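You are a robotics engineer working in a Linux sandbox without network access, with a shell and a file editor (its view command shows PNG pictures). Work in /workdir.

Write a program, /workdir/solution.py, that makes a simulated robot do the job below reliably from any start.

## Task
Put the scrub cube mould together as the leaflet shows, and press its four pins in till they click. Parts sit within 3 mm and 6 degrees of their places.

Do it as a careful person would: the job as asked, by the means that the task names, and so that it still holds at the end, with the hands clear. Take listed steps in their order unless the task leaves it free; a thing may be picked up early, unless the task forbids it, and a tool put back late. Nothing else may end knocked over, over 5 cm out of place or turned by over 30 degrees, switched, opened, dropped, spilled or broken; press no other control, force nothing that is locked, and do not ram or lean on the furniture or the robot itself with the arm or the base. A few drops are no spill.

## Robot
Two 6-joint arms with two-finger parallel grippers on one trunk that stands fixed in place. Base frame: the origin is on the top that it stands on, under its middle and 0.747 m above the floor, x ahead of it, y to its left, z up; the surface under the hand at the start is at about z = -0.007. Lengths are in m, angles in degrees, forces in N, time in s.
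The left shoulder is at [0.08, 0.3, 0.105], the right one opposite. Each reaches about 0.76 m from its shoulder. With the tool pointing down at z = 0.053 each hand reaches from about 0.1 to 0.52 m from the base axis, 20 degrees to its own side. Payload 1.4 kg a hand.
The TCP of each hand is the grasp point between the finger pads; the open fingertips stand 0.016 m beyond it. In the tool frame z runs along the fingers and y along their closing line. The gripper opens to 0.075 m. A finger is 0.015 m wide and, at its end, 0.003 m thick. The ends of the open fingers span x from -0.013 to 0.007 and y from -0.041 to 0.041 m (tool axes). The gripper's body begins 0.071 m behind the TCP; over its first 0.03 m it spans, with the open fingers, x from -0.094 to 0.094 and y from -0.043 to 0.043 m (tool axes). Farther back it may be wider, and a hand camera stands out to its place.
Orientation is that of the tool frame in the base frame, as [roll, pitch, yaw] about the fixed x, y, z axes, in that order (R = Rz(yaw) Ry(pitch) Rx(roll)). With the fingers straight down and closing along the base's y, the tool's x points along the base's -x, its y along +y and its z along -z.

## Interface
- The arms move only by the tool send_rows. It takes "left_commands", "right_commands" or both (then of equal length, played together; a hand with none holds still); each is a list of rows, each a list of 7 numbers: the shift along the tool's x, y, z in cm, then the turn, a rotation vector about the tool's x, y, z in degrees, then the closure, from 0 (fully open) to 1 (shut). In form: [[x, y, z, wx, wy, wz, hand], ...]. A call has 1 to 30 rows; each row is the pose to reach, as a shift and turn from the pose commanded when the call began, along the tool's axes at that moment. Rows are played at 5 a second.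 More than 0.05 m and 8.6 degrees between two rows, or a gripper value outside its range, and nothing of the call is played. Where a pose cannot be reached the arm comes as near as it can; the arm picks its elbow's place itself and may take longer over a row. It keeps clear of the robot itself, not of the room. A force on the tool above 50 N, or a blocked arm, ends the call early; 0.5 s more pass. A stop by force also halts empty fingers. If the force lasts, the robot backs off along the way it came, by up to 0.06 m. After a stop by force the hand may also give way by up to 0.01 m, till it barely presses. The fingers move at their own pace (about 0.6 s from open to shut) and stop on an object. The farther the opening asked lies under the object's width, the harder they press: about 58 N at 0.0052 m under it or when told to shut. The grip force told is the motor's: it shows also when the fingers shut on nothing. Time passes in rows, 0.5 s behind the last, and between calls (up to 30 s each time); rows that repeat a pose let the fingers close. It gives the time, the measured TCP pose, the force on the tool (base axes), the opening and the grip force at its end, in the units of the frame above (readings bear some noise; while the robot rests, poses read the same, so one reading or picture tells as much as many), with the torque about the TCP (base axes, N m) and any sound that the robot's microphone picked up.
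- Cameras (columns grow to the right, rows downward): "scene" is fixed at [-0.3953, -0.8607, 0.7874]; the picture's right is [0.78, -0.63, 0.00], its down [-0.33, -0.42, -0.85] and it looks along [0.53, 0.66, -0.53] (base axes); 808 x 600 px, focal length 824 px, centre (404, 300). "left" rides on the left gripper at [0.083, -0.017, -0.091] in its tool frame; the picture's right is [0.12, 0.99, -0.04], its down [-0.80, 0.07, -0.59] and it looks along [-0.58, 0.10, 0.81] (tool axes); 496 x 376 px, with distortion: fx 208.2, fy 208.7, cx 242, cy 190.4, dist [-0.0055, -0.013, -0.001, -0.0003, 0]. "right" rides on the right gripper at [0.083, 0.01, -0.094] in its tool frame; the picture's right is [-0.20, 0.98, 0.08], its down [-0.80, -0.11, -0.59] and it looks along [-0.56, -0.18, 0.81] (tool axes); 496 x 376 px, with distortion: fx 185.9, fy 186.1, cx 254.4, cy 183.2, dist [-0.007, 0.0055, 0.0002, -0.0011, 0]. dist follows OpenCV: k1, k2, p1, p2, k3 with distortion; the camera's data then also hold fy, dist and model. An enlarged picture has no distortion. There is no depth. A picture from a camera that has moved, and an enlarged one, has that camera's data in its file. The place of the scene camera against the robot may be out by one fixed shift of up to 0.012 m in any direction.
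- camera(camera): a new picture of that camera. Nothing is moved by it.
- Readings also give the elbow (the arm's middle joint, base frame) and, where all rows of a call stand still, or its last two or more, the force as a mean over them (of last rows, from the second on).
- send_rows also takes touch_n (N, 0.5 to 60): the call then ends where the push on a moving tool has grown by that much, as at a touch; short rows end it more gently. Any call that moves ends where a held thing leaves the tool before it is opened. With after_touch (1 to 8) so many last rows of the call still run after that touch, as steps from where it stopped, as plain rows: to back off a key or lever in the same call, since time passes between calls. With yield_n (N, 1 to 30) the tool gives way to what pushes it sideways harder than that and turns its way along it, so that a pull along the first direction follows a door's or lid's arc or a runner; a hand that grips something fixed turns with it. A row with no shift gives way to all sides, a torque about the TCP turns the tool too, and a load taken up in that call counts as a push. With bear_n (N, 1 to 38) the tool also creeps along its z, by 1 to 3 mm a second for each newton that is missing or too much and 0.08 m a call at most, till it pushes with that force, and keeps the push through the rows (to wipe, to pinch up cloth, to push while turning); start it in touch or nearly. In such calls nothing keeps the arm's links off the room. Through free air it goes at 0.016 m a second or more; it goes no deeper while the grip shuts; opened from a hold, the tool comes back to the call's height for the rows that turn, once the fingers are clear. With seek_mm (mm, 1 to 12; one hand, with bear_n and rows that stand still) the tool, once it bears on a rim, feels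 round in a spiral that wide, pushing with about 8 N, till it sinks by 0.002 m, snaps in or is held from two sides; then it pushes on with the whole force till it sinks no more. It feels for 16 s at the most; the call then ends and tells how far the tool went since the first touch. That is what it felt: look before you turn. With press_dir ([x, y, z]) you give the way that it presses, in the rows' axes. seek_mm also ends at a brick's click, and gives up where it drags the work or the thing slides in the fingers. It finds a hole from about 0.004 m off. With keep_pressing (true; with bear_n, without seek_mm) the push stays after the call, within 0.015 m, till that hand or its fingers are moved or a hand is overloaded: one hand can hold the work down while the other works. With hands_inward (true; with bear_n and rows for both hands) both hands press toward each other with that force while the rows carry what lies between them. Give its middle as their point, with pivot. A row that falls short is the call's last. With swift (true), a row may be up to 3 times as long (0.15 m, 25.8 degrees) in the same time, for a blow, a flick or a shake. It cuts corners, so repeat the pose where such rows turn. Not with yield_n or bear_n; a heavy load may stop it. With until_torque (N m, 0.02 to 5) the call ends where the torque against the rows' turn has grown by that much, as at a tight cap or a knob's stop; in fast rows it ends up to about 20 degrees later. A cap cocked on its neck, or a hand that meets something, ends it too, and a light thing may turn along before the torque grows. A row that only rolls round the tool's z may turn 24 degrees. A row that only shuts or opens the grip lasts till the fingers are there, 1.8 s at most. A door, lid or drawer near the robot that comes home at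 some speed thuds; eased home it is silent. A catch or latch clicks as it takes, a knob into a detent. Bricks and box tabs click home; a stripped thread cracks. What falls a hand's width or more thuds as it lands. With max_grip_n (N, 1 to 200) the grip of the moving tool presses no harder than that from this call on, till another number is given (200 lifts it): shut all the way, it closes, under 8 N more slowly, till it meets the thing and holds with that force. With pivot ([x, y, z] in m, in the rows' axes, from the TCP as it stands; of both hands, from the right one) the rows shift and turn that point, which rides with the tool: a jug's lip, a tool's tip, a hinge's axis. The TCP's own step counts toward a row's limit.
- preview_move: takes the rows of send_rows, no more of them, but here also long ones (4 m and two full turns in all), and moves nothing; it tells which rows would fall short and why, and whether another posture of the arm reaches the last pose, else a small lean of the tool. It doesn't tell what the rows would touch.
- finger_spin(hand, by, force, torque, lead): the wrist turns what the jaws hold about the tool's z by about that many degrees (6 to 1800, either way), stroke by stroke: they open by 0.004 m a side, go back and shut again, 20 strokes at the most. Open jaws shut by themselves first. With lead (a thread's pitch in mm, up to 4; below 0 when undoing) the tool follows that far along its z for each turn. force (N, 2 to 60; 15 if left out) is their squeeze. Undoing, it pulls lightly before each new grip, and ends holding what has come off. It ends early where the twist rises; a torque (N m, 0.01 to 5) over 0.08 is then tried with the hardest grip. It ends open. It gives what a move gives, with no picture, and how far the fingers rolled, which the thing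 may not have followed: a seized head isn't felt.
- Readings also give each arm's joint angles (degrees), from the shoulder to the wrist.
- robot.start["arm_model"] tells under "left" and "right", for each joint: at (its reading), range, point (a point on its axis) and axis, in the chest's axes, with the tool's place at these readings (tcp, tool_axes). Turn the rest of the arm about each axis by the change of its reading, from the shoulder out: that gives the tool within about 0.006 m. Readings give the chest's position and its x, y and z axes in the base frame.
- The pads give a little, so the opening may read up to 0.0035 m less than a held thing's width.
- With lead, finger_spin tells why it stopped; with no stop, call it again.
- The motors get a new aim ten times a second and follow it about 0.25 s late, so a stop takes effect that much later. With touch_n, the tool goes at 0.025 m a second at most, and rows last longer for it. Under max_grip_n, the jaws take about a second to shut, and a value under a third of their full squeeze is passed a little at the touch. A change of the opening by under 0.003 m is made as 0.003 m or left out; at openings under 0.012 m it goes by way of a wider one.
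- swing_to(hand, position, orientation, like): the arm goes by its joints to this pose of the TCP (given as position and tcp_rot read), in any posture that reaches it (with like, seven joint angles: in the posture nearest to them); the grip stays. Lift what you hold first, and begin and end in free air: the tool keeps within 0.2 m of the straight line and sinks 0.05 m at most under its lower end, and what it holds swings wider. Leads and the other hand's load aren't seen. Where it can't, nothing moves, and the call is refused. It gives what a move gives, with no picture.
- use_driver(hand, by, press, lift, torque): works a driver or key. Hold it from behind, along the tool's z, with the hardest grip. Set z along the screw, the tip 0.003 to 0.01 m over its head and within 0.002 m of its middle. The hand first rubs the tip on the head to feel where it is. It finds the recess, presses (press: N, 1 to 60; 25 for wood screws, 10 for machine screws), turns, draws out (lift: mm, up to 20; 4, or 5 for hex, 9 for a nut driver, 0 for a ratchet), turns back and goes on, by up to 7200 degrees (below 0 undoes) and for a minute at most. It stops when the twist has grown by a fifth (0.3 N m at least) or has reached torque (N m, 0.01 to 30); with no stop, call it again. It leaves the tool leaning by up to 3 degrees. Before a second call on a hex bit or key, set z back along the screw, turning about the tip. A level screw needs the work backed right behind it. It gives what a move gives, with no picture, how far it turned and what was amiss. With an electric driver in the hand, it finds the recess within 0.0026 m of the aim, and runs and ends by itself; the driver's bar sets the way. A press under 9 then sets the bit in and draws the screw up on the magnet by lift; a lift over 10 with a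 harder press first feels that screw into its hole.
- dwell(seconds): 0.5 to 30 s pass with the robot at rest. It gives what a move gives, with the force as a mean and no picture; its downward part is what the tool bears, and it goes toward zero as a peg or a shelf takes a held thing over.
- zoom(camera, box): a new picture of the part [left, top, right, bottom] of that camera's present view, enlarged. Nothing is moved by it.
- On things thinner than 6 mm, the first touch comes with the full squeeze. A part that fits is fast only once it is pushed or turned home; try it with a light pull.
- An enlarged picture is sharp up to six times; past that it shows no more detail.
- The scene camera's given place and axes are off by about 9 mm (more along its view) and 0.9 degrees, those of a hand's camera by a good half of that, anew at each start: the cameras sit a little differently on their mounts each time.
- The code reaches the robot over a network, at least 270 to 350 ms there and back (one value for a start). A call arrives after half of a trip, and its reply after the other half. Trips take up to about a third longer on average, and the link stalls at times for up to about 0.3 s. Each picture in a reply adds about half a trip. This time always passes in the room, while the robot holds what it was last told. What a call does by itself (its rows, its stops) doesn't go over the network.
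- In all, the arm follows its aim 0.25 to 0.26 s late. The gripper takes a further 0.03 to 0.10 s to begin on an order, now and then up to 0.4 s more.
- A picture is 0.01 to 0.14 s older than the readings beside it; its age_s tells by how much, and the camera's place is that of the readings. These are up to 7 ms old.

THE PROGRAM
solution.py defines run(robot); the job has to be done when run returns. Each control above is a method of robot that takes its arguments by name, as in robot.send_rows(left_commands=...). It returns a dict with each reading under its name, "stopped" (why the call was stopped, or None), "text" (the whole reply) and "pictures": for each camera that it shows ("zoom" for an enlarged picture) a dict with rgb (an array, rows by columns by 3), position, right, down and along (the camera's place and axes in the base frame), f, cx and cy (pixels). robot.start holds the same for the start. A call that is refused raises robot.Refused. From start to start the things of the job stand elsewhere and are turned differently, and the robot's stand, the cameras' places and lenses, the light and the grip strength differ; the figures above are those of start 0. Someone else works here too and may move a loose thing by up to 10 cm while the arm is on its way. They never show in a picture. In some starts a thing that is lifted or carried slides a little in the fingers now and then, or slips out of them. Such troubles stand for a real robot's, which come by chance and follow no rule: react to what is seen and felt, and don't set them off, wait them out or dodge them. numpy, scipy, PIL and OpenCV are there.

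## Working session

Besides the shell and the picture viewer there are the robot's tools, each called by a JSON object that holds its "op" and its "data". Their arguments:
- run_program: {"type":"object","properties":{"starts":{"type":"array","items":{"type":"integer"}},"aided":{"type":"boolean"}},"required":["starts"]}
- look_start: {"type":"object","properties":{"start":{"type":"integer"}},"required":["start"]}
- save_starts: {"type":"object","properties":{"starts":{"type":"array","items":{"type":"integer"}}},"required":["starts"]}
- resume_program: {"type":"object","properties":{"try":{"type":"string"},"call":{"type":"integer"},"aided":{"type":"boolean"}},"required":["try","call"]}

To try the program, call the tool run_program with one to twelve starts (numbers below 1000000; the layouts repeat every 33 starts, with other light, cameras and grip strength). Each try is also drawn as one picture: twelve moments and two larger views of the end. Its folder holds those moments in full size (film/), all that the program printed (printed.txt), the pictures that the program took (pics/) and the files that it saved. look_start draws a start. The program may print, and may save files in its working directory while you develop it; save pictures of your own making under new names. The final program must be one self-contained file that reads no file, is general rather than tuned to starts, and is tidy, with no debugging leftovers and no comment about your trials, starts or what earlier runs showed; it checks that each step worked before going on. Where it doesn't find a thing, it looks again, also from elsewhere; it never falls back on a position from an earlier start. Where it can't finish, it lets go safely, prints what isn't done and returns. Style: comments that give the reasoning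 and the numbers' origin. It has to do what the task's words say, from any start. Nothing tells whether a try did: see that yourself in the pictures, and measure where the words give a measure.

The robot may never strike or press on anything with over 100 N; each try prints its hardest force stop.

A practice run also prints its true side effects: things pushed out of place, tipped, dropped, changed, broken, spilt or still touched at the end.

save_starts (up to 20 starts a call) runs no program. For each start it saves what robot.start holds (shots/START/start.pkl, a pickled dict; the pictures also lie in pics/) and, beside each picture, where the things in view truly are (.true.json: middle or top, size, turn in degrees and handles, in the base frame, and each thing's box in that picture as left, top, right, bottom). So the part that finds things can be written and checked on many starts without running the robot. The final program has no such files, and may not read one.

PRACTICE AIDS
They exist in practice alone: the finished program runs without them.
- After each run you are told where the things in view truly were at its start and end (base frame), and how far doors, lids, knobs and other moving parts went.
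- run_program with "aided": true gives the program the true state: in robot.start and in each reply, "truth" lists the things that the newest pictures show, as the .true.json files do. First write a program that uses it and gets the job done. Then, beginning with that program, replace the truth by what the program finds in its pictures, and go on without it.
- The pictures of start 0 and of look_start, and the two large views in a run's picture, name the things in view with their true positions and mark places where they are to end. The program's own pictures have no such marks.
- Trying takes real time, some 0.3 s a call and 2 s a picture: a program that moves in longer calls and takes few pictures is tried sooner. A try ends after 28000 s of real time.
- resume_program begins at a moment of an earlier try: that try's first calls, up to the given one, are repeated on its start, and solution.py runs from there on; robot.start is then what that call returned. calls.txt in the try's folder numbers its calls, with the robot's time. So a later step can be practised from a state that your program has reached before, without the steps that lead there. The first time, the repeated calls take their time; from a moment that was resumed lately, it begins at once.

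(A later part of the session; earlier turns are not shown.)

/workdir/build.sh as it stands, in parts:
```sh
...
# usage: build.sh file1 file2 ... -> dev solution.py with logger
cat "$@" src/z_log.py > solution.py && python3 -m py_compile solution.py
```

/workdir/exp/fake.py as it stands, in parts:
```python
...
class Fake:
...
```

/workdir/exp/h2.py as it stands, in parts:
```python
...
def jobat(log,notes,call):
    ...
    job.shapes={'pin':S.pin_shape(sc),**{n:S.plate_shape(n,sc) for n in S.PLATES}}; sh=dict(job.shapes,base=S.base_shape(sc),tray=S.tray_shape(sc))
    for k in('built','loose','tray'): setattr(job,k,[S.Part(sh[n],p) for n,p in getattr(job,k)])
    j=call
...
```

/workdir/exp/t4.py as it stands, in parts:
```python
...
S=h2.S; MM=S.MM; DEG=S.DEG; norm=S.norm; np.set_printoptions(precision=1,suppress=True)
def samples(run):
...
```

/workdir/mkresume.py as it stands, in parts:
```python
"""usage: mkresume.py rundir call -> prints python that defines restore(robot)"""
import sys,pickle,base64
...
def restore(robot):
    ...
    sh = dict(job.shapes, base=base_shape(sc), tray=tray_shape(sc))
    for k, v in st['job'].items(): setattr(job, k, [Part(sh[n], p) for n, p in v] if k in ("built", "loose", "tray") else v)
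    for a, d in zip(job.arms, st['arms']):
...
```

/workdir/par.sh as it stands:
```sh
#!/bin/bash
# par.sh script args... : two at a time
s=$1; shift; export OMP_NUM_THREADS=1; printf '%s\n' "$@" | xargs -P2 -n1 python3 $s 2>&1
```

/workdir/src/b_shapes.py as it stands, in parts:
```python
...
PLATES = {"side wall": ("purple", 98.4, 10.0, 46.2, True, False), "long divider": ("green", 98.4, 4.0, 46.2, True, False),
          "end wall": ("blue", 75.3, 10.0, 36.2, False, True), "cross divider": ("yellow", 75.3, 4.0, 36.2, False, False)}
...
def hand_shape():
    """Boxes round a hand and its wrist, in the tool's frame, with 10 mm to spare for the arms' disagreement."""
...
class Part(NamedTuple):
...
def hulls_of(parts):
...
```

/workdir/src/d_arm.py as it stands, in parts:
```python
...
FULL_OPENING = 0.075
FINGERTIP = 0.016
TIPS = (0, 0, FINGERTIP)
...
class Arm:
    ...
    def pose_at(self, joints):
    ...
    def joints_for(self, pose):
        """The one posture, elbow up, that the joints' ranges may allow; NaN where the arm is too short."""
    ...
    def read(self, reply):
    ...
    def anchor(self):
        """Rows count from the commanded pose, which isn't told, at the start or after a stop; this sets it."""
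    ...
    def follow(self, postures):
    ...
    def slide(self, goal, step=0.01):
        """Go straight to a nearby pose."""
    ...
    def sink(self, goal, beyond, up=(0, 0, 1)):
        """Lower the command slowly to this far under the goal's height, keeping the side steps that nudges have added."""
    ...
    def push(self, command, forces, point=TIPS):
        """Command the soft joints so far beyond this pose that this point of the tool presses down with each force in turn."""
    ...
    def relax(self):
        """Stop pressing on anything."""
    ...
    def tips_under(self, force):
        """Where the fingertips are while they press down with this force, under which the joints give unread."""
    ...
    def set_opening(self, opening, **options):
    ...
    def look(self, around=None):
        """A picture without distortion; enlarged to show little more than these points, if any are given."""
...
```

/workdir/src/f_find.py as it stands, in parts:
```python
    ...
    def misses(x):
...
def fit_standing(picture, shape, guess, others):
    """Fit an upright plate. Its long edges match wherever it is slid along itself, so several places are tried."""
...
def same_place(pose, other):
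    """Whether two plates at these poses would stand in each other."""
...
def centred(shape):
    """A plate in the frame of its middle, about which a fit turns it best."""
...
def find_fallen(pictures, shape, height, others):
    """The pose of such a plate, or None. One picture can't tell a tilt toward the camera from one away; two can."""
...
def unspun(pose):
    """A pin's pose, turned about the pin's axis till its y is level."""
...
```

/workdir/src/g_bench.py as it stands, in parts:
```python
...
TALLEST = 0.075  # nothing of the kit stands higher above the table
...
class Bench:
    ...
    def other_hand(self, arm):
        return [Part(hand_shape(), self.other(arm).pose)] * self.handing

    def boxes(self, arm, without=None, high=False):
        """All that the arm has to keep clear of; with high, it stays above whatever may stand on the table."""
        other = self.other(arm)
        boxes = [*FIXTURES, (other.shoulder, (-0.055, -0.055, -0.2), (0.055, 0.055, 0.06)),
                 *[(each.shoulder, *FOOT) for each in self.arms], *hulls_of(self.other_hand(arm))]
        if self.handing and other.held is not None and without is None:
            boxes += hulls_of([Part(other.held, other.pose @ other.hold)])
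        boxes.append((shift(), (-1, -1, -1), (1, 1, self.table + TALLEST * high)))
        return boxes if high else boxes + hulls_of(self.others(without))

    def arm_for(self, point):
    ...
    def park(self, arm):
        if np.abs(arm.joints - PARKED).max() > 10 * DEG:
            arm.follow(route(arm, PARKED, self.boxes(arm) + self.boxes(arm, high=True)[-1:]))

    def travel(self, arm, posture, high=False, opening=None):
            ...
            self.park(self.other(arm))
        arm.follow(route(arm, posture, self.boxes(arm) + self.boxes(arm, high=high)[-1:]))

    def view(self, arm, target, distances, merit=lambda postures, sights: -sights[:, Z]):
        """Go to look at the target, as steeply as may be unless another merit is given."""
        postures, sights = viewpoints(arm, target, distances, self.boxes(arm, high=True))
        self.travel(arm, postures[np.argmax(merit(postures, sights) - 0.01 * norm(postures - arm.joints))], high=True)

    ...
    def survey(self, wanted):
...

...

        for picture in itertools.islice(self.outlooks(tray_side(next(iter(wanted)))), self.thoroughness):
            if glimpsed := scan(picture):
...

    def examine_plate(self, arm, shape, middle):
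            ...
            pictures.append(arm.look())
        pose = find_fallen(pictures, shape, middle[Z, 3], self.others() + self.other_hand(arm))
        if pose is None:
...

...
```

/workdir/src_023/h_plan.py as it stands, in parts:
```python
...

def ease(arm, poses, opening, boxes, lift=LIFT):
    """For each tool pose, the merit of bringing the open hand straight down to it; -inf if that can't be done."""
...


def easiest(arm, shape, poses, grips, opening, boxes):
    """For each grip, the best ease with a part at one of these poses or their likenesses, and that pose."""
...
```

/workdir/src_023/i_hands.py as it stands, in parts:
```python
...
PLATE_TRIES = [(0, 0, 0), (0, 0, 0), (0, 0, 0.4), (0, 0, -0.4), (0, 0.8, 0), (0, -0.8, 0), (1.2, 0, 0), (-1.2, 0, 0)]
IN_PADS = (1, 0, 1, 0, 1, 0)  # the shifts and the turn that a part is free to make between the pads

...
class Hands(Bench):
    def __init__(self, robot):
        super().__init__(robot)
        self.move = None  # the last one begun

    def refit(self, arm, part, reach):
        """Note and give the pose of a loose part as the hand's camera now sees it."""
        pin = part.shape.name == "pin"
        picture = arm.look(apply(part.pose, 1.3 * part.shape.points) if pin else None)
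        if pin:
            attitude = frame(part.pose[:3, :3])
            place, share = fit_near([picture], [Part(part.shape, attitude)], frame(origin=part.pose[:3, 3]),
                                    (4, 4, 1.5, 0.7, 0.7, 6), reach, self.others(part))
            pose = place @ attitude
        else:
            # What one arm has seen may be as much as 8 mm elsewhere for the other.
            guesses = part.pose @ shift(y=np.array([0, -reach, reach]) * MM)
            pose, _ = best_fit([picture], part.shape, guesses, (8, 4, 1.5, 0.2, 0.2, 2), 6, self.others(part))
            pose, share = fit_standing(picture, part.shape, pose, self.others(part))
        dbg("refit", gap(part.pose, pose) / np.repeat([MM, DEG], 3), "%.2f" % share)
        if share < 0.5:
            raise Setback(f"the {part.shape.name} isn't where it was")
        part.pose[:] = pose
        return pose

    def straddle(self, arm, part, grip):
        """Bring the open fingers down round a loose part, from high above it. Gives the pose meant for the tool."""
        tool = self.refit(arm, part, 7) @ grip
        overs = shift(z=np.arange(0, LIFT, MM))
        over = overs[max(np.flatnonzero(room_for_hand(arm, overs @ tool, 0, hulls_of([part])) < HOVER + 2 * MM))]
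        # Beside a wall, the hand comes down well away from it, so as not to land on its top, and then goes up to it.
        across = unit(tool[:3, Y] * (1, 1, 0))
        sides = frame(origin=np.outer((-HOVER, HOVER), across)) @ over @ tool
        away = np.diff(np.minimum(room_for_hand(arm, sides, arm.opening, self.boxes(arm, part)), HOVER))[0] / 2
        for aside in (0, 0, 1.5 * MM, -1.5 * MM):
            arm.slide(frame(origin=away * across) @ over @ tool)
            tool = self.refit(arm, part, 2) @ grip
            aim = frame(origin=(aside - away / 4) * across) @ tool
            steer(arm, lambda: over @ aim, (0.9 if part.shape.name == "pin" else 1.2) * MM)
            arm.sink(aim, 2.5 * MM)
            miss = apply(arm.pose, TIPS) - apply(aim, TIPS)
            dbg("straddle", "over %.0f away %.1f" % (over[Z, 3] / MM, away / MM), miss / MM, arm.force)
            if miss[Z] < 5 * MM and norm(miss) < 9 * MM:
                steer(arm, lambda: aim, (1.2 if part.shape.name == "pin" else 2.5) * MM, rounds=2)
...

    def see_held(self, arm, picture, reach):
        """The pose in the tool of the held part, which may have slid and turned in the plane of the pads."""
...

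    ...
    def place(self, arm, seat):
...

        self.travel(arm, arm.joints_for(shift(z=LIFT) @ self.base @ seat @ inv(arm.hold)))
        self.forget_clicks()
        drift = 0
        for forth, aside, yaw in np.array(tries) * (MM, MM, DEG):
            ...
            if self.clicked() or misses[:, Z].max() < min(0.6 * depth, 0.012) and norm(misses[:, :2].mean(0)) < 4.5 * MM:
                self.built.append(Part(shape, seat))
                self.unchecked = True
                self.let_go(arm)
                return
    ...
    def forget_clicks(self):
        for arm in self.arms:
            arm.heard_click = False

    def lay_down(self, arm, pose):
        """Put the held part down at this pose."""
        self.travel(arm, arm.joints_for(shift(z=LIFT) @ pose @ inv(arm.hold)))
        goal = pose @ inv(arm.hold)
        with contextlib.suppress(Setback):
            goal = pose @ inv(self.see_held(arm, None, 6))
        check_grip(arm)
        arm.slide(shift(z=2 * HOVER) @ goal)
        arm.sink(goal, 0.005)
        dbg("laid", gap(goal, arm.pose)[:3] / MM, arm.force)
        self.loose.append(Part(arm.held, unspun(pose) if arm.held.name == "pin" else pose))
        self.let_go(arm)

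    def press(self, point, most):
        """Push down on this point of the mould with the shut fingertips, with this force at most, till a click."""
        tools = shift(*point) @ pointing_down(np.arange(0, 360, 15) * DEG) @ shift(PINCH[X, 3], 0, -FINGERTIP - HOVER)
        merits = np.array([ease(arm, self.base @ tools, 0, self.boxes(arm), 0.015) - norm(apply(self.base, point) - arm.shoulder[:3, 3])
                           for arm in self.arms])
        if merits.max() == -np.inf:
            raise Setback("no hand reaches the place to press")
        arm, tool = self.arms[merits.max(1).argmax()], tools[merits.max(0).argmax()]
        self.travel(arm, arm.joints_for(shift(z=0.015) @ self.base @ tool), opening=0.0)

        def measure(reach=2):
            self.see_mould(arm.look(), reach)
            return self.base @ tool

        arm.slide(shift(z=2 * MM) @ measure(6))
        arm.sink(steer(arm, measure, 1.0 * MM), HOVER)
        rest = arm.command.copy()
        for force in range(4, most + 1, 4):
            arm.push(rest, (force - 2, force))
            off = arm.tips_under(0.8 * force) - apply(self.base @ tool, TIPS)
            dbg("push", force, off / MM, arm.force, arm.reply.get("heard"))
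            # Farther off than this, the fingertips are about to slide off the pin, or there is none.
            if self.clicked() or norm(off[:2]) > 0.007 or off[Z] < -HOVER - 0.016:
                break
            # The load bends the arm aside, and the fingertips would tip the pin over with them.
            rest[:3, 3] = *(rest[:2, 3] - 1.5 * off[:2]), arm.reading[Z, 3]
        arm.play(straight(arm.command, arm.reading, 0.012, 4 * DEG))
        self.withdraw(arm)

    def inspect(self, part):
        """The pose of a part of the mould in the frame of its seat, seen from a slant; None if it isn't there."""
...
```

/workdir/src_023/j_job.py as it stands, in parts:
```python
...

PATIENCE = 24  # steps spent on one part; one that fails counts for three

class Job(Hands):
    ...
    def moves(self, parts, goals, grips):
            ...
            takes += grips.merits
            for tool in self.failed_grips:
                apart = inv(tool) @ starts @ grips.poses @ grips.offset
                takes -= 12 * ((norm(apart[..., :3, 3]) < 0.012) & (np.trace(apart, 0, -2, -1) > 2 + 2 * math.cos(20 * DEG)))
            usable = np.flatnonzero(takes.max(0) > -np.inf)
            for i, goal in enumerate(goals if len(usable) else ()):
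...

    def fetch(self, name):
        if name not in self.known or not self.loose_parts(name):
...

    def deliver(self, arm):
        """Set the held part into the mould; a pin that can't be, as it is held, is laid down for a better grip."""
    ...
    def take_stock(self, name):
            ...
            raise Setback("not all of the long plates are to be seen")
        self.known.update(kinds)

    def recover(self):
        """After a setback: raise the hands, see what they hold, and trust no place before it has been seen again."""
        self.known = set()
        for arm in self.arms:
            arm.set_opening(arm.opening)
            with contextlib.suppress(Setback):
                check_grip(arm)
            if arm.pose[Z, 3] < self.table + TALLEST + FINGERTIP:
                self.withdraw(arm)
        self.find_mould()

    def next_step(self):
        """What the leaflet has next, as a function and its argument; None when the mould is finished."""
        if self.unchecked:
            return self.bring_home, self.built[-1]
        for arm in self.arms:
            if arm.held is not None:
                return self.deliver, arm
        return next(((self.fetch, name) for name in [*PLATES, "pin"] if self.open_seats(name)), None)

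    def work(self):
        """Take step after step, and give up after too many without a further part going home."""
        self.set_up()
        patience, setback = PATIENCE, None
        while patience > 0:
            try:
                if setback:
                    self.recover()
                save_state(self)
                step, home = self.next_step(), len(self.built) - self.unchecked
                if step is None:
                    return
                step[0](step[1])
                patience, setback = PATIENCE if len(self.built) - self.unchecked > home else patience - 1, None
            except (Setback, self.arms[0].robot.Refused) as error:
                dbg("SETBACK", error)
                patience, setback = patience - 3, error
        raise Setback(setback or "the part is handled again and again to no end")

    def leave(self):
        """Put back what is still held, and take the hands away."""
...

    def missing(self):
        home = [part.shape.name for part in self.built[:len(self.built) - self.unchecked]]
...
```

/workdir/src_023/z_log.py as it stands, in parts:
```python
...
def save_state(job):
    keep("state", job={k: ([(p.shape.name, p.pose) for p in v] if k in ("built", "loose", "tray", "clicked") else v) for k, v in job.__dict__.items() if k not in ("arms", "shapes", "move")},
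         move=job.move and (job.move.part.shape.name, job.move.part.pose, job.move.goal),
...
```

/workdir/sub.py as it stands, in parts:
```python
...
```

```bash
cd /workdir && python3 - <<'E'
from sub import *
sub('g','self.thoroughness','6')
sub('g','''    def boxes(self, arm, without=None, high=False):
        """All that the arm has to keep clear of; with high, it stays above whatever may stand on the table."""
        other = self.other(arm)
        boxes = [*FIXTURES, (other.shoulder, (-0.055, -0.055, -0.2), (0.055, 0.055, 0.06)),
                 *[(each.shoulder, *FOOT) for each in self.arms], *hulls_of(self.other_hand(arm))]
        if self.handing and other.held is not None and without is None:
            boxes += hulls_of([Part(other.held, other.pose @ other.hold)])
        boxes.append((shift(), (-1, -1, -1), (1, 1, self.table + TALLEST * high)))
        return boxes if high else boxes + hulls_of(self.others(without))
''','''    def boxes(self, arm, without=None, high=False):
        """All that the arm has to keep clear of; with high, it stays above whatever may stand on the table."""
        boxes = [*FIXTURES, (self.other(arm).shoulder, (-0.055, -0.055, -0.2), (0.055, 0.055, 0.06)),
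                 *[(each.shoulder, *FOOT) for each in self.arms],
                 (shift(), (-1, -1, -1), (1, 1, self.table + TALLEST * high))]
        return boxes + hulls_of(self.others(without))
''')
sub('g','''        return [Part(hand_shape(), self.other(arm).pose)] * self.handing
''','''        """In a handover, the other hand and then what it holds; at other times that is parked out of the way."""
        other = self.other(arm)
        load = [] if other.held is None else [Part(other.held, other.pose @ other.hold)]
        return [Part(hand_shape(), other.pose), *load] if self.handing else []
''')
sub('g','''            arm.follow(route(arm, PARKED, self.boxes(arm) + self.boxes(arm, high=True)[-1:]))''',
'''            arm.follow(route(arm, PARKED, self.boxes(arm, high=True) + hulls_of(self.other_hand(arm))))''')
sub('g','''        arm.follow(route(arm, posture, self.boxes(arm) + self.boxes(arm, high=high)[-1:]))''',
'''        arm.follow(route(arm, posture, self.boxes(arm, high=high) + hulls_of(self.other_hand(arm))))''')
sub('g','viewpoints(arm, target, distances, self.boxes(arm, high=True))','viewpoints(arm, target, distances, self.boxes(arm, high=True) + hulls_of(self.other_hand(arm)))')
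sub('g','self.others() + self.other_hand(arm))','self.others() + self.other_hand(arm)[:1])')
# ---- plan
between('h','def ease(','def easiest','''def edge_grips(shape):
    """The grips across a lying plate, between its notches, with the fingertips about level with its lower face."""
    places = (-62, -20, 20, 62) if PLATES[shape.name][4] else (-41, 0, 41)
    along, beyond, heading, lean = grid(places, (-1, 3), (0, math.pi), np.arange(-30, 31, 15) * DEG)
    poses = (shift(along * shape.unit, shape.thickness / 2 + beyond * MM, shape.height / 2) @ turn(X, 90 * DEG)
             @ pointing_down(heading, lean) @ shift(z=-FINGERTIP))
    return Grips(poses, (beyond - 3) / 2 - np.abs(along) / 20 - np.abs(lean) / (10 * DEG), shape.height, shape.height + GAPE)


def way_up(poses):
    """The steepest way up on which the pads slide over what lies between them; straight back if they lie about level."""
    up = (0, 0, 1) - poses[..., :3, Y] * poses[..., Z, Y, None]
    return unit(np.where(up[..., Z:] > 0.15, up, -poses[..., :3, Z]))


def raised(poses, distance):
    return frame(origin=np.expand_dims(distance, -1) * way_up(poses)) @ poses


def shunned(arm, poses):
    """The merit that each tool pose loses for being near those at which the arm has failed."""
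    apart = [inv(failure) @ poses for failure in arm.failures]
    return sum(12 * ((norm(a[..., :3, 3]) < 0.012) & (np.trace(a, 0, -2, -1) > 2 + 2 * math.cos(20 * DEG))) for a in apart)


def ease(arm, poses, opening, boxes, lift=LIFT):
    """For each tool pose, the merit of bringing the open hand straight down to it; -inf if that can't be done."""
    low, high = arm.joints_for(poses), arm.joints_for(raised(poses, lift))
    slack, room = np.minimum(arm.slack(low), arm.slack(high)), np.full(poses.shape[:-2], FAR)
    askew = np.abs(poses[..., Z, Y])
    good = (slack > SLACK) & (askew < math.sin(52 * DEG)) & (poses[..., Z, Z] < -0.3)
    # Just above the grip, so that the nearness of the floor to the fingertips doesn't hide that of other things.
    for height, width in ((2.5 * MM, opening), (2.5 * MM, max(opening - GAPE, 0)), (lift / 4, opening), (lift, opening)):
        room[good] = np.minimum(room[good], clearance(arm, arm.joints_for(raised(poses[good], height)), width, boxes))
        good &= room > -4 * MM
    # Places are known only to some millimetres and the soft arms do no harm by a graze, so an overlap may be tried.
    cramp = np.interp(room / MM, (-4, -1, 1, 5), (2 * LAST_RESORT, LAST_RESORT, -4, 0))
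    # An arm that is nearly stretched follows its commands badly.
    stretch = np.minimum(high[..., 2] / DEG - 50, 0) / 8
    return np.where(good, cramp + np.minimum(slack / DEG - 8, 0) / 3 + stretch - 5 * askew - shunned(arm, poses), -np.inf)


''')
open('src/h_plan.py','a').write('''

def offer(giver, taker, table, boxes):
    """The posture in which one arm best holds a plate upright in the air, by its edges, for the other to take from above."""
    x, y, z, yaw = grid(np.arange(0.24, 0.41, 0.04), np.arange(-0.16, 0.17, 0.04), (0.11, 0.13), np.arange(0, 360, 15) * DEG)
    plates = shift(x, y, table + z) @ turn(Z, yaw)
    tools, grips = plates @ inv(giver.hold), setting_grips(giver.held)
    postures = giver.joints_for(tools)
    good = np.flatnonzero(np.minimum(giver.slack(postures), giver.slack(giver.joints_for(raised(tools, LIFT)))) > 4 * SLACK)
    good = good[clearance(giver, postures[good], FULL_OPENING, boxes(giver), load_of(giver)) > 0.005]
    takes = ease(taker, plates[good, None, None] @ likenesses(giver.held)[:, None] @ grips.poses[::11], grips.opening, boxes(taker))
    # The more grips the other arm has to choose from, the better.
    merits = np.exp(takes / 4).sum((1, 2)) - shunned(giver, tools[good])
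    if not len(merits):
        raise Setback(f"the {giver.held.name} can't be handed over")
    return postures[good[merits.argmax()]]
''')
# ---- hands
between('i','        self.move = None  # the last one begun','    def see_held','''        self.move = None  # the last one begun
        self.taken = []  # the parts as they were when they were picked off the table

    def refit(self, arm, part, reach):
        """Note and give the pose of a loose part as the hand's camera now sees it."""
        pin, others = part.shape.name == "pin", self.others(part) + self.other_hand(arm)[:1]
        picture = arm.look(apply(part.pose, 1.3 * part.shape.points) if pin else None)
        if pin or part.pose[Z, Z] < UPRIGHT_COSINE:
            attitude = frame(part.pose[:3, :3])
            place, share = fit_near([picture], [Part(part.shape, attitude)], frame(origin=part.pose[:3, 3]),
                                    (4, 4, 1.5, 0.7, 0.7, 6), reach, others)
            pose = place @ attitude
        else:
            # What one arm has seen may be as much as 8 mm elsewhere for the other.
            guesses = part.pose @ shift(y=np.array([0, -reach, reach]) * MM)
            pose, _ = best_fit([picture], part.shape, guesses, (8, 4, 1.5, 0.2, 0.2, 2), 6, others)
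            pose, share = fit_standing(picture, part.shape, pose, others)
        dbg("refit", gap(part.pose, pose) / np.repeat([MM, DEG], 3), "%.2f" % share)
        if share < (0.4 if pin else 0.5):
            raise Setback(f"the {part.shape.name} isn't where it was")
        part.pose[:] = pose
        return pose

    def straddle(self, arm, part, grip):
        """Bring the open fingers down round a loose part, from high above it. Gives the pose meant for the tool."""
        tool = self.refit(arm, part, 7) @ grip
        heights = np.arange(0, LIFT, MM)
        over = max(heights[room_for_hand(arm, raised(tool, heights), 0, hulls_of([part])) < HOVER + 2 * MM])
        # Beside a wall, the hand comes down well away from it, so as not to land on its top, and then goes up to it.
        sides = raised(tool, over) @ shift(y=np.array([-HOVER, HOVER]))
        away = np.diff(np.minimum(room_for_hand(arm, sides, arm.opening, self.boxes(arm, part)), HOVER))[0] / 2
        for aside in (0, 0, 1.5 * MM, -1.5 * MM):
            arm.slide(raised(tool, over) @ shift(y=away))
            tool = self.refit(arm, part, 2) @ grip
            aim = tool @ shift(y=aside - away / 4)
            steer(arm, lambda: raised(aim, over), (0.9 if part.shape.name == "pin" else 1.2) * MM)
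            arm.sink(aim, 2.5 * MM, way_up(aim))
            miss = apply(arm.pose, TIPS) - apply(aim, TIPS)
            dbg("straddle", "over %.0f away %.1f" % (over / MM, away / MM), miss / MM, arm.force)
            if miss @ way_up(aim) < 5.5 * MM and norm(miss) < 9 * MM:
                steer(arm, lambda: aim, (1.2 if part.shape.name == "pin" else 2.5) * MM, rounds=2)
                return tool
        raise Setback(f"the fingers have met something beside the {part.shape.name}")

    def pick(self, move):
        arm, part, shape, grip = move.arm, move.part, move.part.shape, move.grip @ move.kind.offset
        dbg("MOVE", shape.name, move.arm.hand, "%.1f" % move.merit, move.part.pose[:3, 3] / MM, "lean", round(math.acos(min(1, -move.grip[Z, Z])) / DEG), "w", round(move.kind.width / MM), twist(move.kind.offset)[[1, 5]] / (MM, DEG), (inv(self.base) @ move.goal)[:3, 3] / MM, (part.pose @ grip)[Z, :3])
        self.move = move
        arm.failures.append(part.pose @ grip)
        self.travel(arm, arm.joints_for(raised(part.pose @ grip, LIFT)), opening=move.kind.opening)
        tool = self.straddle(arm, part, grip)
        arm.set_opening(0.0)
        dbg("gripped", arm.width / MM, gap(tool, arm.pose) / np.repeat([MM, DEG], 3))
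        if abs(arm.width + MM - move.kind.width) > 1.5 * MM + 0.05 * move.kind.width:
            arm.set_opening(move.kind.opening)
            raise Setback(f"the fingers haven't closed on the {shape.name} as they should")
        self.forget(part)
        arm.held, arm.hold = shape, motion(twist(inv(arm.pose) @ tool) * IN_PADS) @ inv(move.grip)
        if self.handing:
            self.other(arm).held = None
            self.other(arm).set_opening(FULL_OPENING)
            self.part_hands()
        else:
            self.taken.append(part)
            self.withdraw(arm, tool)
        check_grip(arm)
        arm.failures.pop()

    def part_hands(self):
        """End a handover: the empty hand draws back and goes out of the way."""
        for arm in self.arms:
            if self.handing and arm.held is None:
                self.withdraw(arm, arm.pose)
                self.park(arm)
        self.handing = False

    def let_go(self, arm):
        arm.slide(arm.pose)
        arm.held = None
        arm.set_opening(min(arm.width + GAPE, FULL_OPENING))
        self.withdraw(arm, arm.pose)

    def withdraw(self, arm, start):
        """Raise the hand over this pose as far as it reaches, by LIFT at most."""
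        poses = raised(start, np.linspace(0, LIFT, 11))
        arm.slide(poses[max(0, np.cumprod(arm.slack(arm.joints_for(poses)) > 0).sum() - 1)], 0.008)

''')
sub('i','''IN_PADS = ''','''UPRIGHT_COSINE = math.cos(8 * DEG)
IN_PADS = ''')
sub('i','''        self.travel(arm, arm.joints_for(shift(z=LIFT) @ self.base @ seat @ inv(arm.hold)))
        self.forget_clicks()
''','''        arm.failures.append(self.base @ seat @ inv(arm.hold))
        self.travel(arm, arm.joints_for(shift(z=LIFT) @ self.base @ seat @ inv(arm.hold)))
        self.forget_clicks()
''')
sub('i','''                self.built.append(Part(shape, seat))
                self.unchecked = True
''','''                if shape.name == "pin" and misses[0, Z] > 1.5 * MM:
                    # A pin that has only caught in the mouth of its hole would lean over when it is let go.
                    arm.push(arm.command, (2, 4, 6, 8, 8), apply(arm.hold, ends[0]))
                    dbg("   deeper", (apply(arm.pose @ arm.hold, ends) - apply(goal @ arm.hold, ends)).ravel() / MM, arm.force)
                    arm.relax()
                self.built.append(Part(shape, seat))
                self.unchecked = True
''')
between('i','    def lay_down(','    def inspect','''    def lay_down(self, arm, pose):
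        """Put the held part down at this pose."""
        goal = pose @ inv(arm.hold)
        arm.failures.append(goal)
        self.travel(arm, arm.joints_for(raised(goal, LIFT)))
        with contextlib.suppress(Setback):
            goal = pose @ inv(self.see_held(arm, None, 6))
        check_grip(arm)
        arm.slide(raised(goal, 2 * HOVER))
        arm.sink(goal, 0.005, way_up(goal))
        dbg("laid", gap(goal, arm.pose)[:3] / MM, arm.force)
        self.loose.append(Part(arm.held, unspun(pose) if arm.held.name == "pin" else pose))
        self.let_go(arm)
        arm.failures.pop()

    def press(self, point, most):
        """Push down on this point of the mould with the shut fingertips, with this force at most, till after a click."""
        hover = 9 * MM  # a pin may stand some millimetres higher than it should
        tools = shift(*point) @ pointing_down(np.arange(0, 360, 15) * DEG) @ shift(PINCH[X, 3], 0, -FINGERTIP - hover)
        merits = np.array([ease(arm, self.base @ tools, 0, self.boxes(arm), 0.012) - norm(apply(self.base, point) - arm.shoulder[:3, 3])
                           for arm in self.arms])
        if merits.max() == -np.inf:
            raise Setback("no hand reaches the place to press")
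        arm, tool = self.arms[merits.max(1).argmax()], tools[merits.max(0).argmax()]
        arm.failures.append(self.base @ tool)
        self.travel(arm, arm.joints_for(shift(z=0.012) @ self.base @ tool), opening=0.0)

        def measure(reach=2):
            self.see_mould(arm.look(), reach)
            return self.base @ tool

        arm.slide(shift(z=2 * MM) @ measure(6))
        arm.sink(steer(arm, measure, 1.0 * MM), hover)
        rest, since_click = arm.command.copy(), 0
        for force in range(4, most + 1, 4):
            arm.push(rest, (force - 2, force))
            off = arm.tips_under(0.8 * force) - apply(self.base @ tool, TIPS)
            dbg("push", force, off / MM, arm.force, arm.reply.get("heard"))
            # The click comes up to 2 mm before the end. Over 8 mm off, the fingertips are about to slide from the pin.
            since_click += self.clicked()
            if since_click > 2 or norm(off[:2]) > 0.008 or off[Z] < -hover - 0.016:
                break
            # The load bends the arm aside, and the fingertips would tip the pin over with them.
            rest[:3, 3] = *(rest[:2, 3] - np.clip(1.5 * off[:2], -4 * MM, 4 * MM)), arm.reading[Z, 3]
        arm.relax()
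        self.withdraw(arm, arm.pose)

''')
# ---- job
sub('j','''        for arm in self.arms:
            picks = [easiest(arm, shape, [part.pose], grips.poses @ grips.offset, grips.opening, self.boxes(arm, part)) for part in parts]
''','''        for arm in (arm for arm in self.arms if arm.held is None):
            picks = [easiest(arm, shape, [part.pose], grips.poses @ grips.offset, grips.opening,
                             self.boxes(arm, part) + hulls_of(self.other_hand(arm)[:1])) for part in parts]
''')
between('j','            for tool in self.failed_grips:','            usable =','')
between('j','    def fetch(','    def deliver','''    def edge_moves(self, part, seats):
        """Yield the best ways for one arm to take a plate by its edges, so that the other can set it in."""
        shape = part.shape
        grips, setting = edge_grips(shape), setting_grips(shape)
        for (arm, other), seat in itertools.product(itertools.permutations(self.arms), seats):
            takes, starts = easiest(arm, shape, [part.pose], grips.poses, grips.opening, self.boxes(arm, part))
            puts, _ = easiest(other, shape, [seat], setting.poses, setting.opening, self.boxes(other, part))
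            merits = takes + grips.merits + max(puts + setting.merits)
            k = merits.argmax()
            if merits[k] > -np.inf:
                yield Move(merits[k], arm, part, inv(part.pose) @ starts[k] @ grips.poses[k], grips, seat)

    def best_move(self, parts):
        """How best to pick up one of these like parts, to set it in or, failing that, to grip it anew; None if it can't be."""
        shape = parts[0].shape
        seats = self.base @ np.array(self.open_seats(shape.name))
        moves = list(self.moves(parts, seats, setting_grips(shape)).values())
        if good := [move for move in moves if move.merit > LAST_RESORT]:
            # The seat that is hardest to serve gets the first choice of the parts.
            return min(good, key=lambda move: move.merit)
        for part in parts:
            if shape.name == "pin":
                lies, merits = self.lies(seats, part)
                moves += [move._replace(merit=move.merit + merits[i]) for grips in carrying_grips(shape)
                          for i, move in self.moves([part], lies, grips).items()]
            elif not self.handing:
                moves += self.edge_moves(part, seats)
        return max(moves, key=lambda move: move.merit, default=None)

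    def take_one(self, *choices):
        """Pick up a part, from the first of these lists that has one that can be taken well."""
        moves = []
        for parts in filter(None, choices):
            if all(move.merit <= LAST_RESORT for move in moves) and (move := self.best_move(parts)):
                moves.append(move)
        if not moves:
            raise Setback(f"no arm can take the {choices[-1][0].shape.name} from where it is")
        self.pick(max(moves, key=lambda move: move.merit))

    def fetch(self, name):
        if name not in self.known or not self.loose_parts(name):
            self.take_stock(name)
        parts = self.loose_parts(name)
        if not parts:
            raise Setback(f"no {name} is to be seen")
        for part, seat in itertools.product(parts, self.open_seats(name)):
            # A pin that stands in its hole only has to be pressed; it may sit so tight that it would lift the mould.
            if name == "pin" and part.pose[Z, Z] > 0.9 and norm(gap(part.pose, self.base @ seat)[:3]) < 0.02:
                self.forget(part)
                self.built.append(Part(part.shape, seat))
                self.unchecked = True
                return
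        # What has fallen is in the way of the rest.
        self.take_one([part for part in parts if self.on_base(part) or name in PLATES and not self.stands(part)], parts)

    def stands(self, plate):
        return plate.pose[Z, Z] > UPRIGHT_COSINE and plate.pose[Z, 3] < self.table + 0.01

    def hand_over(self, giver):
        """Pass a plate that is held by its edges to the other hand, which takes it by its faces."""
        shape, taker = giver.held, self.other(giver)
        posture = offer(giver, taker, self.table, lambda arm: self.boxes(arm, high=True))
        giver.failures.append(giver.pose_at(posture))
        self.travel(giver, posture, high=True)
        check_grip(giver)
        self.handing = True
        dbg("OFFER", (giver.pose @ giver.hold)[:3, 3] / MM, round(yaw_of(giver.pose @ giver.hold) / DEG), giver.joints / DEG)
        self.take_one([self.examine_plate(taker, shape, giver.pose @ giver.hold @ inv(centred(shape).pose))])

''')
sub('j','''        self.known.update(kinds)
''','''        for part in self.loose_parts(name):
            # One picture may show a fallen plate as a standing one, so where a grip has failed, two are taken.
            if any(same_place(part.pose, tool) for arm in self.arms for tool in arm.failures):
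                self.forget(part)
                with contextlib.suppress(Setback):
                    part = self.examine_plate(self.arm_for(part.pose[:3, 3]), part.shape, part.pose @ inv(centred(part.shape).pose))
                self.loose.append(part)
        for kind in kinds:
            self.survey_fallen(kind, len(self.open_seats(kind)))
        self.known.update(kinds)
''')
between('j','    def recover(','    def missing','''    def recover(self):
        """After a setback: raise the hands, see what they hold, and trust no place before it has been seen again."""
        self.known = set()
        reply, stopped = self.arms[0].robot.dwell(seconds=0.5), any(arm.command is None for arm in self.arms)
        for arm in self.arms:
            arm.read(reply)
            if stopped:
                arm.anchor()
            arm.set_opening(arm.opening)
            with contextlib.suppress(Setback):
                check_grip(arm)
            if arm.pose[Z, 3] < self.table + TALLEST + FINGERTIP:
                self.withdraw(arm, arm.pose)
        self.part_hands()
        if self.built:
            self.find_mould()

    def next_step(self):
        """What the leaflet has next, as a function and its arguments; None when the mould is finished."""
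        if not self.built:
            return (self.set_up,)
        if self.unchecked:
            return self.bring_home, self.built[-1]
        for arm in self.arms:
            if arm.held is not None:
                by_edges = arm.held.name in PLATES and abs(arm.hold[Y, Z]) > 0.7
                return self.hand_over if by_edges else self.deliver, arm
        return next(((self.fetch, name) for name in [*PLATES, "pin"] if self.open_seats(name)), None)

    def work(self):
        """Take step after step, and give up after too many without a further part going home."""
        patience, setback = PATIENCE, None
        while patience > 0:
            try:
                if setback:
                    self.recover()
                save_state(self)
                step, home = self.next_step(), len(self.built) - self.unchecked
                if step is None:
                    return
                step[0](*step[1:])
                patience, setback = patience - 1, None
                if len(self.built) - self.unchecked > home:
                    patience = PATIENCE
                    for arm in self.arms:
                        arm.failures.clear()
            except (Setback, self.arms[0].robot.Refused) as error:
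                dbg("SETBACK", error)
                patience, setback = patience - 3, error
        raise Setback(setback or "the part is handled again and again to no end")

    def leave(self):
        """Put what is still held back where such a part has been, and take the hands away."""
        with contextlib.suppress(Setback):
            self.part_hands()
        for arm in self.arms:
            if arm.held is not None:
                places = [part.pose for part in self.taken if part.shape is arm.held]
                try:
                    self.lay_down(arm, easiest(arm, arm.held, places, inv(arm.hold)[None], arm.width + GAPE, self.boxes(arm))[1][0])
                except Setback as setback:
                    print("The part in hand couldn't be put back:", setback)
        for arm in self.arms:
            with contextlib.suppress(Setback):
                self.park(arm)

''')
sub('j','PATIENCE = 24','PATIENCE = 30')
sub('src/z_log.py','("built", "loose", "tray", "clicked")','("built", "loose", "tray", "taken")')
sub('mkresume.py','if k in ("built", "loose", "tray")','if k in ("built", "loose", "tray", "taken")')
sub('exp/h2.py',"for k in('built','loose','tray'):","for k in('built','loose','tray','taken'):")
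E
./build.sh src/[a-y]_*.py; cat exp/fake.py; cat exp/fake2.py
```

```text
"""kinematic dry run: no pictures; perception is bypassed"""
import sys,time; sys.path.insert(0,'exp')
from p1 import *
from scipy.spatial.transform import Rotation as R
class Fake:
    class Refused(Exception): pass
    def __init__(s,start):
        s.start=start; s.state=dict(start); s.calls=0; s.rows=0; s.obj=0
        s.cmd={h:S.frame(R.from_euler('xyz',start[h+'_tcp_rot'],degrees=True).as_matrix(),start[h+'_position']) for h in('left','right')}
    def reply(s):
        s.calls+=1
        for h,c in s.cmd.items(): s.state[h+'_position']=c[:3,3]; s.state[h+'_tcp_rot']=R.from_matrix(c[:3,:3]).as_euler('xyz',degrees=True)
        return dict(s.state,stopped=None,text='',heard='snap')
    def swing_to(s,**k): return s.reply()
    def send_rows(s,**k):
        for h in s.cmd:
            if h+'_commands' in k:
                prev=np.eye(4); assert 1<=len(k[h+'_commands'])<=30
                for row in np.array(k[h+'_commands']):
                    m=S.motion(np.r_[row[:3]/100,row[3:6]*DEG]); t=S.twist(S.inv(prev)@m); prev=m; s.rows+=1
                    assert S.norm(t[:3])<.05 and S.norm(t[3:])<8.6*DEG and 0<=row[6]<=1,(t,row)
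                    a=s.arms[h]; assert a.slack(a.joints_for(s.cmd[h]@m))>0,('limit',a.joints_for(s.cmd[h]@m)/DEG)
                s.cmd[h]=s.cmd[h]@m; s.state[h+'_gripper_width']=max((1-row[6])*.075,s.obj)
        return s.reply()
def dry(n,pins,plates=True):
    job,g=world(n,S.Job); rb=Fake(job.arms[0].robot.start); rb.arms={a.hand:a for a in job.arms}
    for a in job.arms: a.robot=rb; a.look=lambda *x:None
    job.refit=lambda arm,part,reach:part.pose.copy(); job.see_held=lambda arm,p,r:arm.hold; job.see_mould=lambda *a:None; job.known={*S.PLATES,'pin'}
    pick=job.pick
    def pk(move): rb.obj=move.kind.width; pick(move)
    job.pick=pk
    def add(name):
        job.fetch(name); job.deliver([a for a in job.arms if a.held][0])
    for name in S.PLATES:
        while job.open_seats(name):
            if plates: add(name)
            else: job.built.append(S.Part(job.shapes[name],job.open_seats(name)[0]))
    job.loose=[S.Part(job.shapes['pin'],p) for p in pins(job,g)]
    for it in range(12):
        if not job.loose: break
        k=len(job.built); add('pin')
        if len(job.built)>k: rb.obj=0; job.inspect=lambda p:S.shift(z=-.01); job.forget_clicks(); job.bring_home(job.built[-1])
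    assert not job.loose,'loops'
    print(n,'calls',rb.calls,'rows',rb.rows)
def somepins(job,g,flip=0):
    import json
    out=[]; n=job.n; rng=np.random.default_rng(n+100*flip)
    for t in g('locking pin'):
        hs=np.arange(0,360,3.); tilt=t['tilt']*DEG; L=25.6*job.unit; r=9.03*job.unit
        P=S.shift(*t['centre'])@S.turn(2,hs*DEG)@S.turn(1,tilt)
        dev=np.abs((hs-t['yaw'])%180-90); cost=np.minimum((dev/(3+2*abs(t['tilt']-90)))**2,9) if rng.uniform()<.6 else np.zeros(len(hs))
        P=P@S.shift(z=9.85*job.unit); pts=S.apply(S.inv(job.tray[0].pose)@P,job.shapes['pin'].points[::10])
        for lo,hi in job.tray[0].shape.hulls: cost+=np.maximum(np.minimum(pts-lo,hi-pts).min(-1).max(-1)/S.MM-.7,0)**2
        w=S.apply(P,job.shapes['pin'].points[::10]); cost+=np.maximum((.104-w[...,0].min(1))*1000,0)**2*(abs(t['centre'][1]-.3)<.11)
        if abs(t['tilt']-90)>5 and t['tilt']>50:
            low=S.apply(S.inv(job.tray[0].pose)@P,np.outer(np.linspace(-33,-16,8) if t['tilt']>90 else np.linspace(-15,15,8),(0,0,job.unit)))
            cost+=np.abs(np.maximum(abs(low[...,0])/job.unit-115,abs(low[...,1])/job.unit-117)).min(1)**2/4
        out.append(P[np.argmin(cost+rng.uniform(0,.01,len(hs)))])
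    return out
if __name__=='__main__':
    S.dbg=lambda *a: print(*a) if a[0] in('MOVE','RELAY') else None
    np.set_printoptions(precision=1)
    for n in map(int,sys.argv[1:]):
        t0=time.time(); dry(n,somepins); print('%.0fs'%(time.time()-t0))
import sys,time; sys.path.insert(0,'exp')
from fake import *
np.set_printoptions(precision=0)
for n in map(int,sys.argv[1:]):
    out=[]
    S.dbg=lambda *a: out.append(('%s%s%s%s(%d)'%(a[2][0],a[6],'' if 14<a[8]<22 else 'S' if a[8]<14 else 'E','o'*int(abs(a[9][0])>1)+'k'*int(abs(a[9][1])>1),-float(a[3])) if a[0]=='MOVE' else 'LAY')) if a[0] in('MOVE','LAY') else None
    keepjob=[]
    def pins(job,g): keepjob.append(job); return somepins(job,g,n//100)
    import io,contextlib
    try:
        with contextlib.redirect_stdout(io.StringIO()): dry(n%100,pins,False)
        res='ok'
    except (S.Setback,AssertionError) as e:
        job=keepjob[0]; res='FAIL %s '%e+' '.join('%s%s'%((S.inv(job.tray[0].pose)@p.pose)[:3,3]*1000,(S.inv(job.tray[0].pose)@p.pose)[:3,2]*100) for p in job.loose)
    print(n,' '.join(out),res,flush=True)
```

```bash
cd /workdir && cat > exp/t6.py <<'E'
import sys,time,os; sys.path.insert(0,'exp'); import fake, h2
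h2.S=fake.S
from t4 import *
S.keep=lambda *a,**k:None; np.set_printoptions(precision=0)
for i,job,t,P in samples(sys.argv[1]):
    shape=job.shapes[t['name']]; f='v/fp_%s_%d.pkl'%(sys.argv[1],i); S.dbg=lambda *a:None
    if not os.path.exists(f): pickle.dump(S.find_fallen(P[1:],shape,job.table+0.03,job.others()),open(f,'wb'))
    pose=pickle.load(open(f,'rb'))
    if pose is None: continue
    out=[]; t0=time.time()
    S.dbg=lambda *a: out.append('%s %s l%d w%d x%d'%(a[2][0],a[3],a[6],a[8],cur[0].grip[0,3]/MM) if a[0]=='MOVE' else 'OFFER %s %d'%a[1:3]) if a[0] in('MOVE','OFFER') else None
    rb=fake.Fake(job.arms[0].robot.start); rb.arms={a.hand:a for a in job.arms}; cur=[None]
    for a in job.arms:
        a.robot=rb; a.look=lambda *x:None; a.command=a.reading; rb.cmd[a.hand]=a.reading; a.foot_error=np.eye(4)
    rb.arms={a.hand:type('A',(),dict(slack=lambda s,j:1,joints_for=lambda s,p:0))() for a in job.arms}
    job.refit=lambda arm,part,reach:part.pose.copy(); job.see_held=lambda arm,p,r:arm.hold; job.see_mould=lambda *a:None; job.known={*S.PLATES,'pin'}
    pick=job.pick
    def pk(move): rb.obj=move.kind.width; cur[0]=move; pick(move)
    job.pick=pk; part=S.Part(shape,pose); job.loose.append(part); ff=S.find_fallen
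    view=job.view
    def vw(arm,target,*a):
        view(arm,target,*a); g=job.other(arm); out.append('v%.0f'%(np.arcsin(S.unit(target-(arm.pose@arm.mount)[:3,3])@(g.pose@g.hold)[:3,1])/DEG))
    job.view=vw
    try:
        job.take_one([part])
        for _ in range(3):
            if job.unchecked: break
            st=job.next_step(); S.find_fallen=lambda *a:st[1].pose@st[1].hold; st[0](*st[1:])
    except S.Setback as e: out.append('FAIL %s'%e)
    S.find_fallen=ff
    print(sys.argv[1][9:],i,t['name'][:5],'t%.0f'%(np.arccos(pose[2,2])/DEG),' | '.join(out),'%.0fs'%(time.time()-t0),flush=True)
E
./par.sh exp/t6.py $(cd runs; ls -d 023_*) | tail -40
```

```text
12 90 side  t113 FAIL no arm can take the side wall from where it is 0s
11 67 side  t75 l -5.4 l90 w46 x-62 | OFFER [320. -80. 122.] -15 | v25 | v-3 | r -2.7 l20 w10 x-5 7s
12 112 long  t51 FAIL no arm can take the long divider from where it is 1s
11 111 long  t101 l -3.9 l90 w46 x-15 | OFFER [ 360. -160.  122.] 150 | v8 | v-24 | r -32.8 l20 w4 x-54 4s
15 98 side  t88 l -3.8 l90 w47 x20 | OFFER [ 320. -120.  118.] -15 | v25 | v-8 | r -2.6 l30 w10 x-28 2s
12 146 end w t1 r -0.7 l0 w10 x12 1s
15 120 long  t1 l -0.1 l0 w4 x0 1s
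16 137 long  t0 l -0.1 l0 w4 x0 1s
15 140 long  t91 l -3.5 l90 w47 x63 | OFFER [320. -80. 118.] 165 | v8 | v-24 | r -2.7 l20 w4 x5 4s
16 161 end w t85 r -4.0 l90 w34 x-42 | OFFER [360. 160. 121.] -75 | v24 | v-8 | l -6.0 l20 w9 x21 | FAIL no clear way for the right arm 9s
15 167 end w t94 l -6.2 l90 w37 x45 | OFFER [ 320. -120.  118.] 90 | v8 | v-24 | r -2.4 l40 w10 x-18 3s
17 100 side  t83 l -6.7 l90 w48 x20 | OFFER [ 320. -120.  129.] -15 | v25 | v-8 | r -2.6 l30 w10 x-28 2s
16 183 end w t63 r -3.8 l90 w34 x-4 | OFFER [360. 160. 121.] -75 | v24 | v-8 | l -36.4 l40 w9 x-40 8s
17 120 long  t0 l -0.1 l0 w4 x0 1s
16 204 cross t90 l -5.6 l90 w34 x34 | OFFER [ 320. -160.  121.] -105 | v26 | v-2 | r -2.7 l20 w4 x-13 8s
17 144 long  t92 l -1.2 l90 w48 x-20 | OFFER [320. -80. 129.] 165 | v8 | v-24 | r -5.4 l40 w4 x68 3s
17 171 end w t48 FAIL no arm can take the end wall from where it is 1s
21 190 end w t82 r -2.7 l90 w35 x0 | OFFER [320. 120. 118.] 15 | v8 | v-24 | l -6.7 l40 w10 x-41 2s
19 199 end w t70 r -7.0 l90 w36 x36 | OFFER [360. 160. 119.] -75 | v24 | v-8 | l -4.0 l30 w10 x-43 5s
19 222 cross t91 r -7.5 l90 w36 x0 | OFFER [320. 160. 119.] -75 | v26 | v-8 | l -5.0 l30 w4 x-43 5s
21 210 cross t25 r -5.8 l20 w4 x44 1s
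7 170 long  t1 l -0.1 l0 w4 x0 1s
21 231 cross t89 r -2.0 l90 w35 x0 | OFFER [320.  80. 118.] 15 | v8 | v-24 | l -12.6 l20 w4 x37 7s
8 214 cross t28 FAIL no arm can take the cross divider from where it is 1s
7 206 end w t64 r -4.2 l90 w35 x0 | OFFER [320. 120. 127.] -165 | v25 | v-8 | l -15.1 l20 w10 x-40 | FAIL no clear way for the right arm 10s
8 242 cross t96 l -3.0 l90 w37 x4 | OFFER [ 280. -160.  123.] 180 | v14 | v-21 | r -11.5 l40 w4 x47 3s
7 232 end w t91 l -1.3 l90 w35 x0 | OFFER [ 320. -120.  127.] -15 | v24 | v-8 | r -39.7 l20 w10 x32 7s
7 256 cross t5 l -0.6 l10 w4 x2 1s
8 269 cross t90 l -1.0 l90 w37 x0 | OFFER [ 360. -160.  123.] 75 | v2 | v-24 | r -62.6 l40 w4 x-51 | FAIL the cross divider can't be set in as it is held 7s
9 299 cross t19 l -2.5 l20 w4 x5 1s
9 325 cross t1 l -0.9 l10 w4 x2 1s
9 349 cross t25 FAIL no arm can take the cross divider from where it is 1s
```

```bash
cd /workdir && python3 - <<'E'
from sub import *
between('h','\n\ndef offer(',None,'')
between('j','    def hand_over(','        giver.failures.append','''    def offer(self, giver):
        """The posture in which this arm best holds its plate upright in the air, for the other to take it from above."""
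        shape, taker, grips = giver.held, self.other(giver), setting_grips(giver.held)
        seats = self.base @ np.array(self.open_seats(shape.name))
        poses = likenesses(shape)[:, None] @ grips.poses
        free = room_for_hand(taker, poses, grips.opening, hulls_of([Part(hand_shape(), inv(giver.hold))])) > 5 * MM
        puts = np.where(free, grips.merits + easiest(taker, shape, seats, grips.poses, grips.opening, self.boxes(taker))[0], -np.inf)
        chosen = puts > puts.max() - 2
        x, y, z, yaw = grid(np.arange(0.24, 0.41, 0.04), np.arange(-0.16, 0.17, 0.04), (0.12, 0.14), np.arange(0, 360, 15) * DEG)
        plates = shift(x, y, self.table + z) @ turn(Z, yaw)
        tools = plates @ inv(giver.hold)
        postures = giver.joints_for(tools)
        good = np.flatnonzero(np.minimum(giver.slack(postures), giver.slack(giver.joints_for(raised(tools, LIFT)))) > 4 * SLACK)
        good = good[clearance(giver, postures[good], FULL_OPENING, self.boxes(giver, high=True), load_of(giver)) > 0.01]
        takes = ease(taker, plates[good, None] @ poses[chosen], grips.opening, self.boxes(taker))
        # The more good grips the other arm has to choose from, the better.
        merits = np.log(np.exp(takes + puts[chosen]).sum(1) + 1e-99) - shunned(giver, tools[good])
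        if not np.isfinite(takes).any():
            raise Setback(f"the {shape.name} can't be handed over")
        return postures[good[merits.argmax()]]

    def hand_over(self, giver):
        """Pass a plate that is held by its edges to the other hand, which takes it by its faces."""
        shape, taker, posture = giver.held, self.other(giver), self.offer(giver)
''')
E
./par.sh exp/t6.py $(cd runs; ls -d 023_*) | grep -E "OFFER|FAIL"
```

```text
12 90 side  t113 FAIL no arm can take the side wall from where it is 0s
12 112 long  t51 FAIL no arm can take the long divider from where it is 1s
11 67 side  t75 l -5.4 l90 w46 x-62 | FAIL the side wall can't be handed over 1s
11 111 long  t101 l -3.9 l90 w46 x-15 | FAIL the long divider can't be handed over 1s
16 161 end w t85 r -4.0 l90 w34 x-42 | FAIL the end wall can't be handed over 1s
16 183 end w t63 r -3.8 l90 w34 x-4 | FAIL the end wall can't be handed over 1s
15 98 side  t88 l -3.8 l90 w47 x20 | OFFER [240. -80. 128.] 60 | v24 | v-24 | r -2.6 l30 w10 x-28 4s
15 140 long  t91 l -3.5 l90 w47 x63 | FAIL the long divider can't be handed over 1s
15 167 end w t94 l -6.2 l90 w37 x45 | OFFER [ 320. -160.  128.] 30 | v22 | v-22 | r -2.4 l40 w10 x-18 2s
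17 100 side  t83 l -6.7 l90 w48 x20 | OFFER [ 240. -160.  139.] 0 | v28 | v-10 | r -2.6 l30 w10 x-28 1s
16 204 cross t90 l -5.6 l90 w34 x34 | OFFER [ 240. -120.  131.] -150 | v21 | v-25 | r -1.9 l20 w4 x-13 8s
17 144 long  t92 l -1.2 l90 w48 x-20 | OFFER [ 240. -160.  139.] -165 | v14 | v-26 | r -5.0 l40 w4 x68 2s
17 171 end w t48 FAIL no arm can take the end wall from where it is 1s
21 190 end w t82 r -2.7 l90 w35 x0 | FAIL the end wall can't be handed over 1s
21 231 cross t89 r -2.0 l90 w35 x0 | FAIL the cross divider can't be handed over 2s
19 199 end w t70 r -7.0 l90 w36 x36 | OFFER [240.  40. 129.] -60 | v22 | v-24 | l -3.6 l20 w10 x-44 7s
7 206 end w t64 r -4.2 l90 w35 x0 | FAIL the end wall can't be handed over 1s
7 232 end w t91 l -1.3 l90 w35 x0 | FAIL the end wall can't be handed over 1s
19 222 cross t91 r -7.5 l90 w36 x0 | OFFER [240.  80. 129.] -60 | v22 | v-20 | l -5.0 l30 w4 x-43 5s
8 214 cross t28 FAIL no arm can take the cross divider from where it is 1s
8 242 cross t96 l -3.0 l90 w37 x4 | FAIL the cross divider can't be handed over 1s
9 349 cross t25 FAIL no arm can take the cross divider from where it is 1s
8 269 cross t90 l -1.0 l90 w37 x0 | FAIL the cross divider can't be handed over 1s
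```

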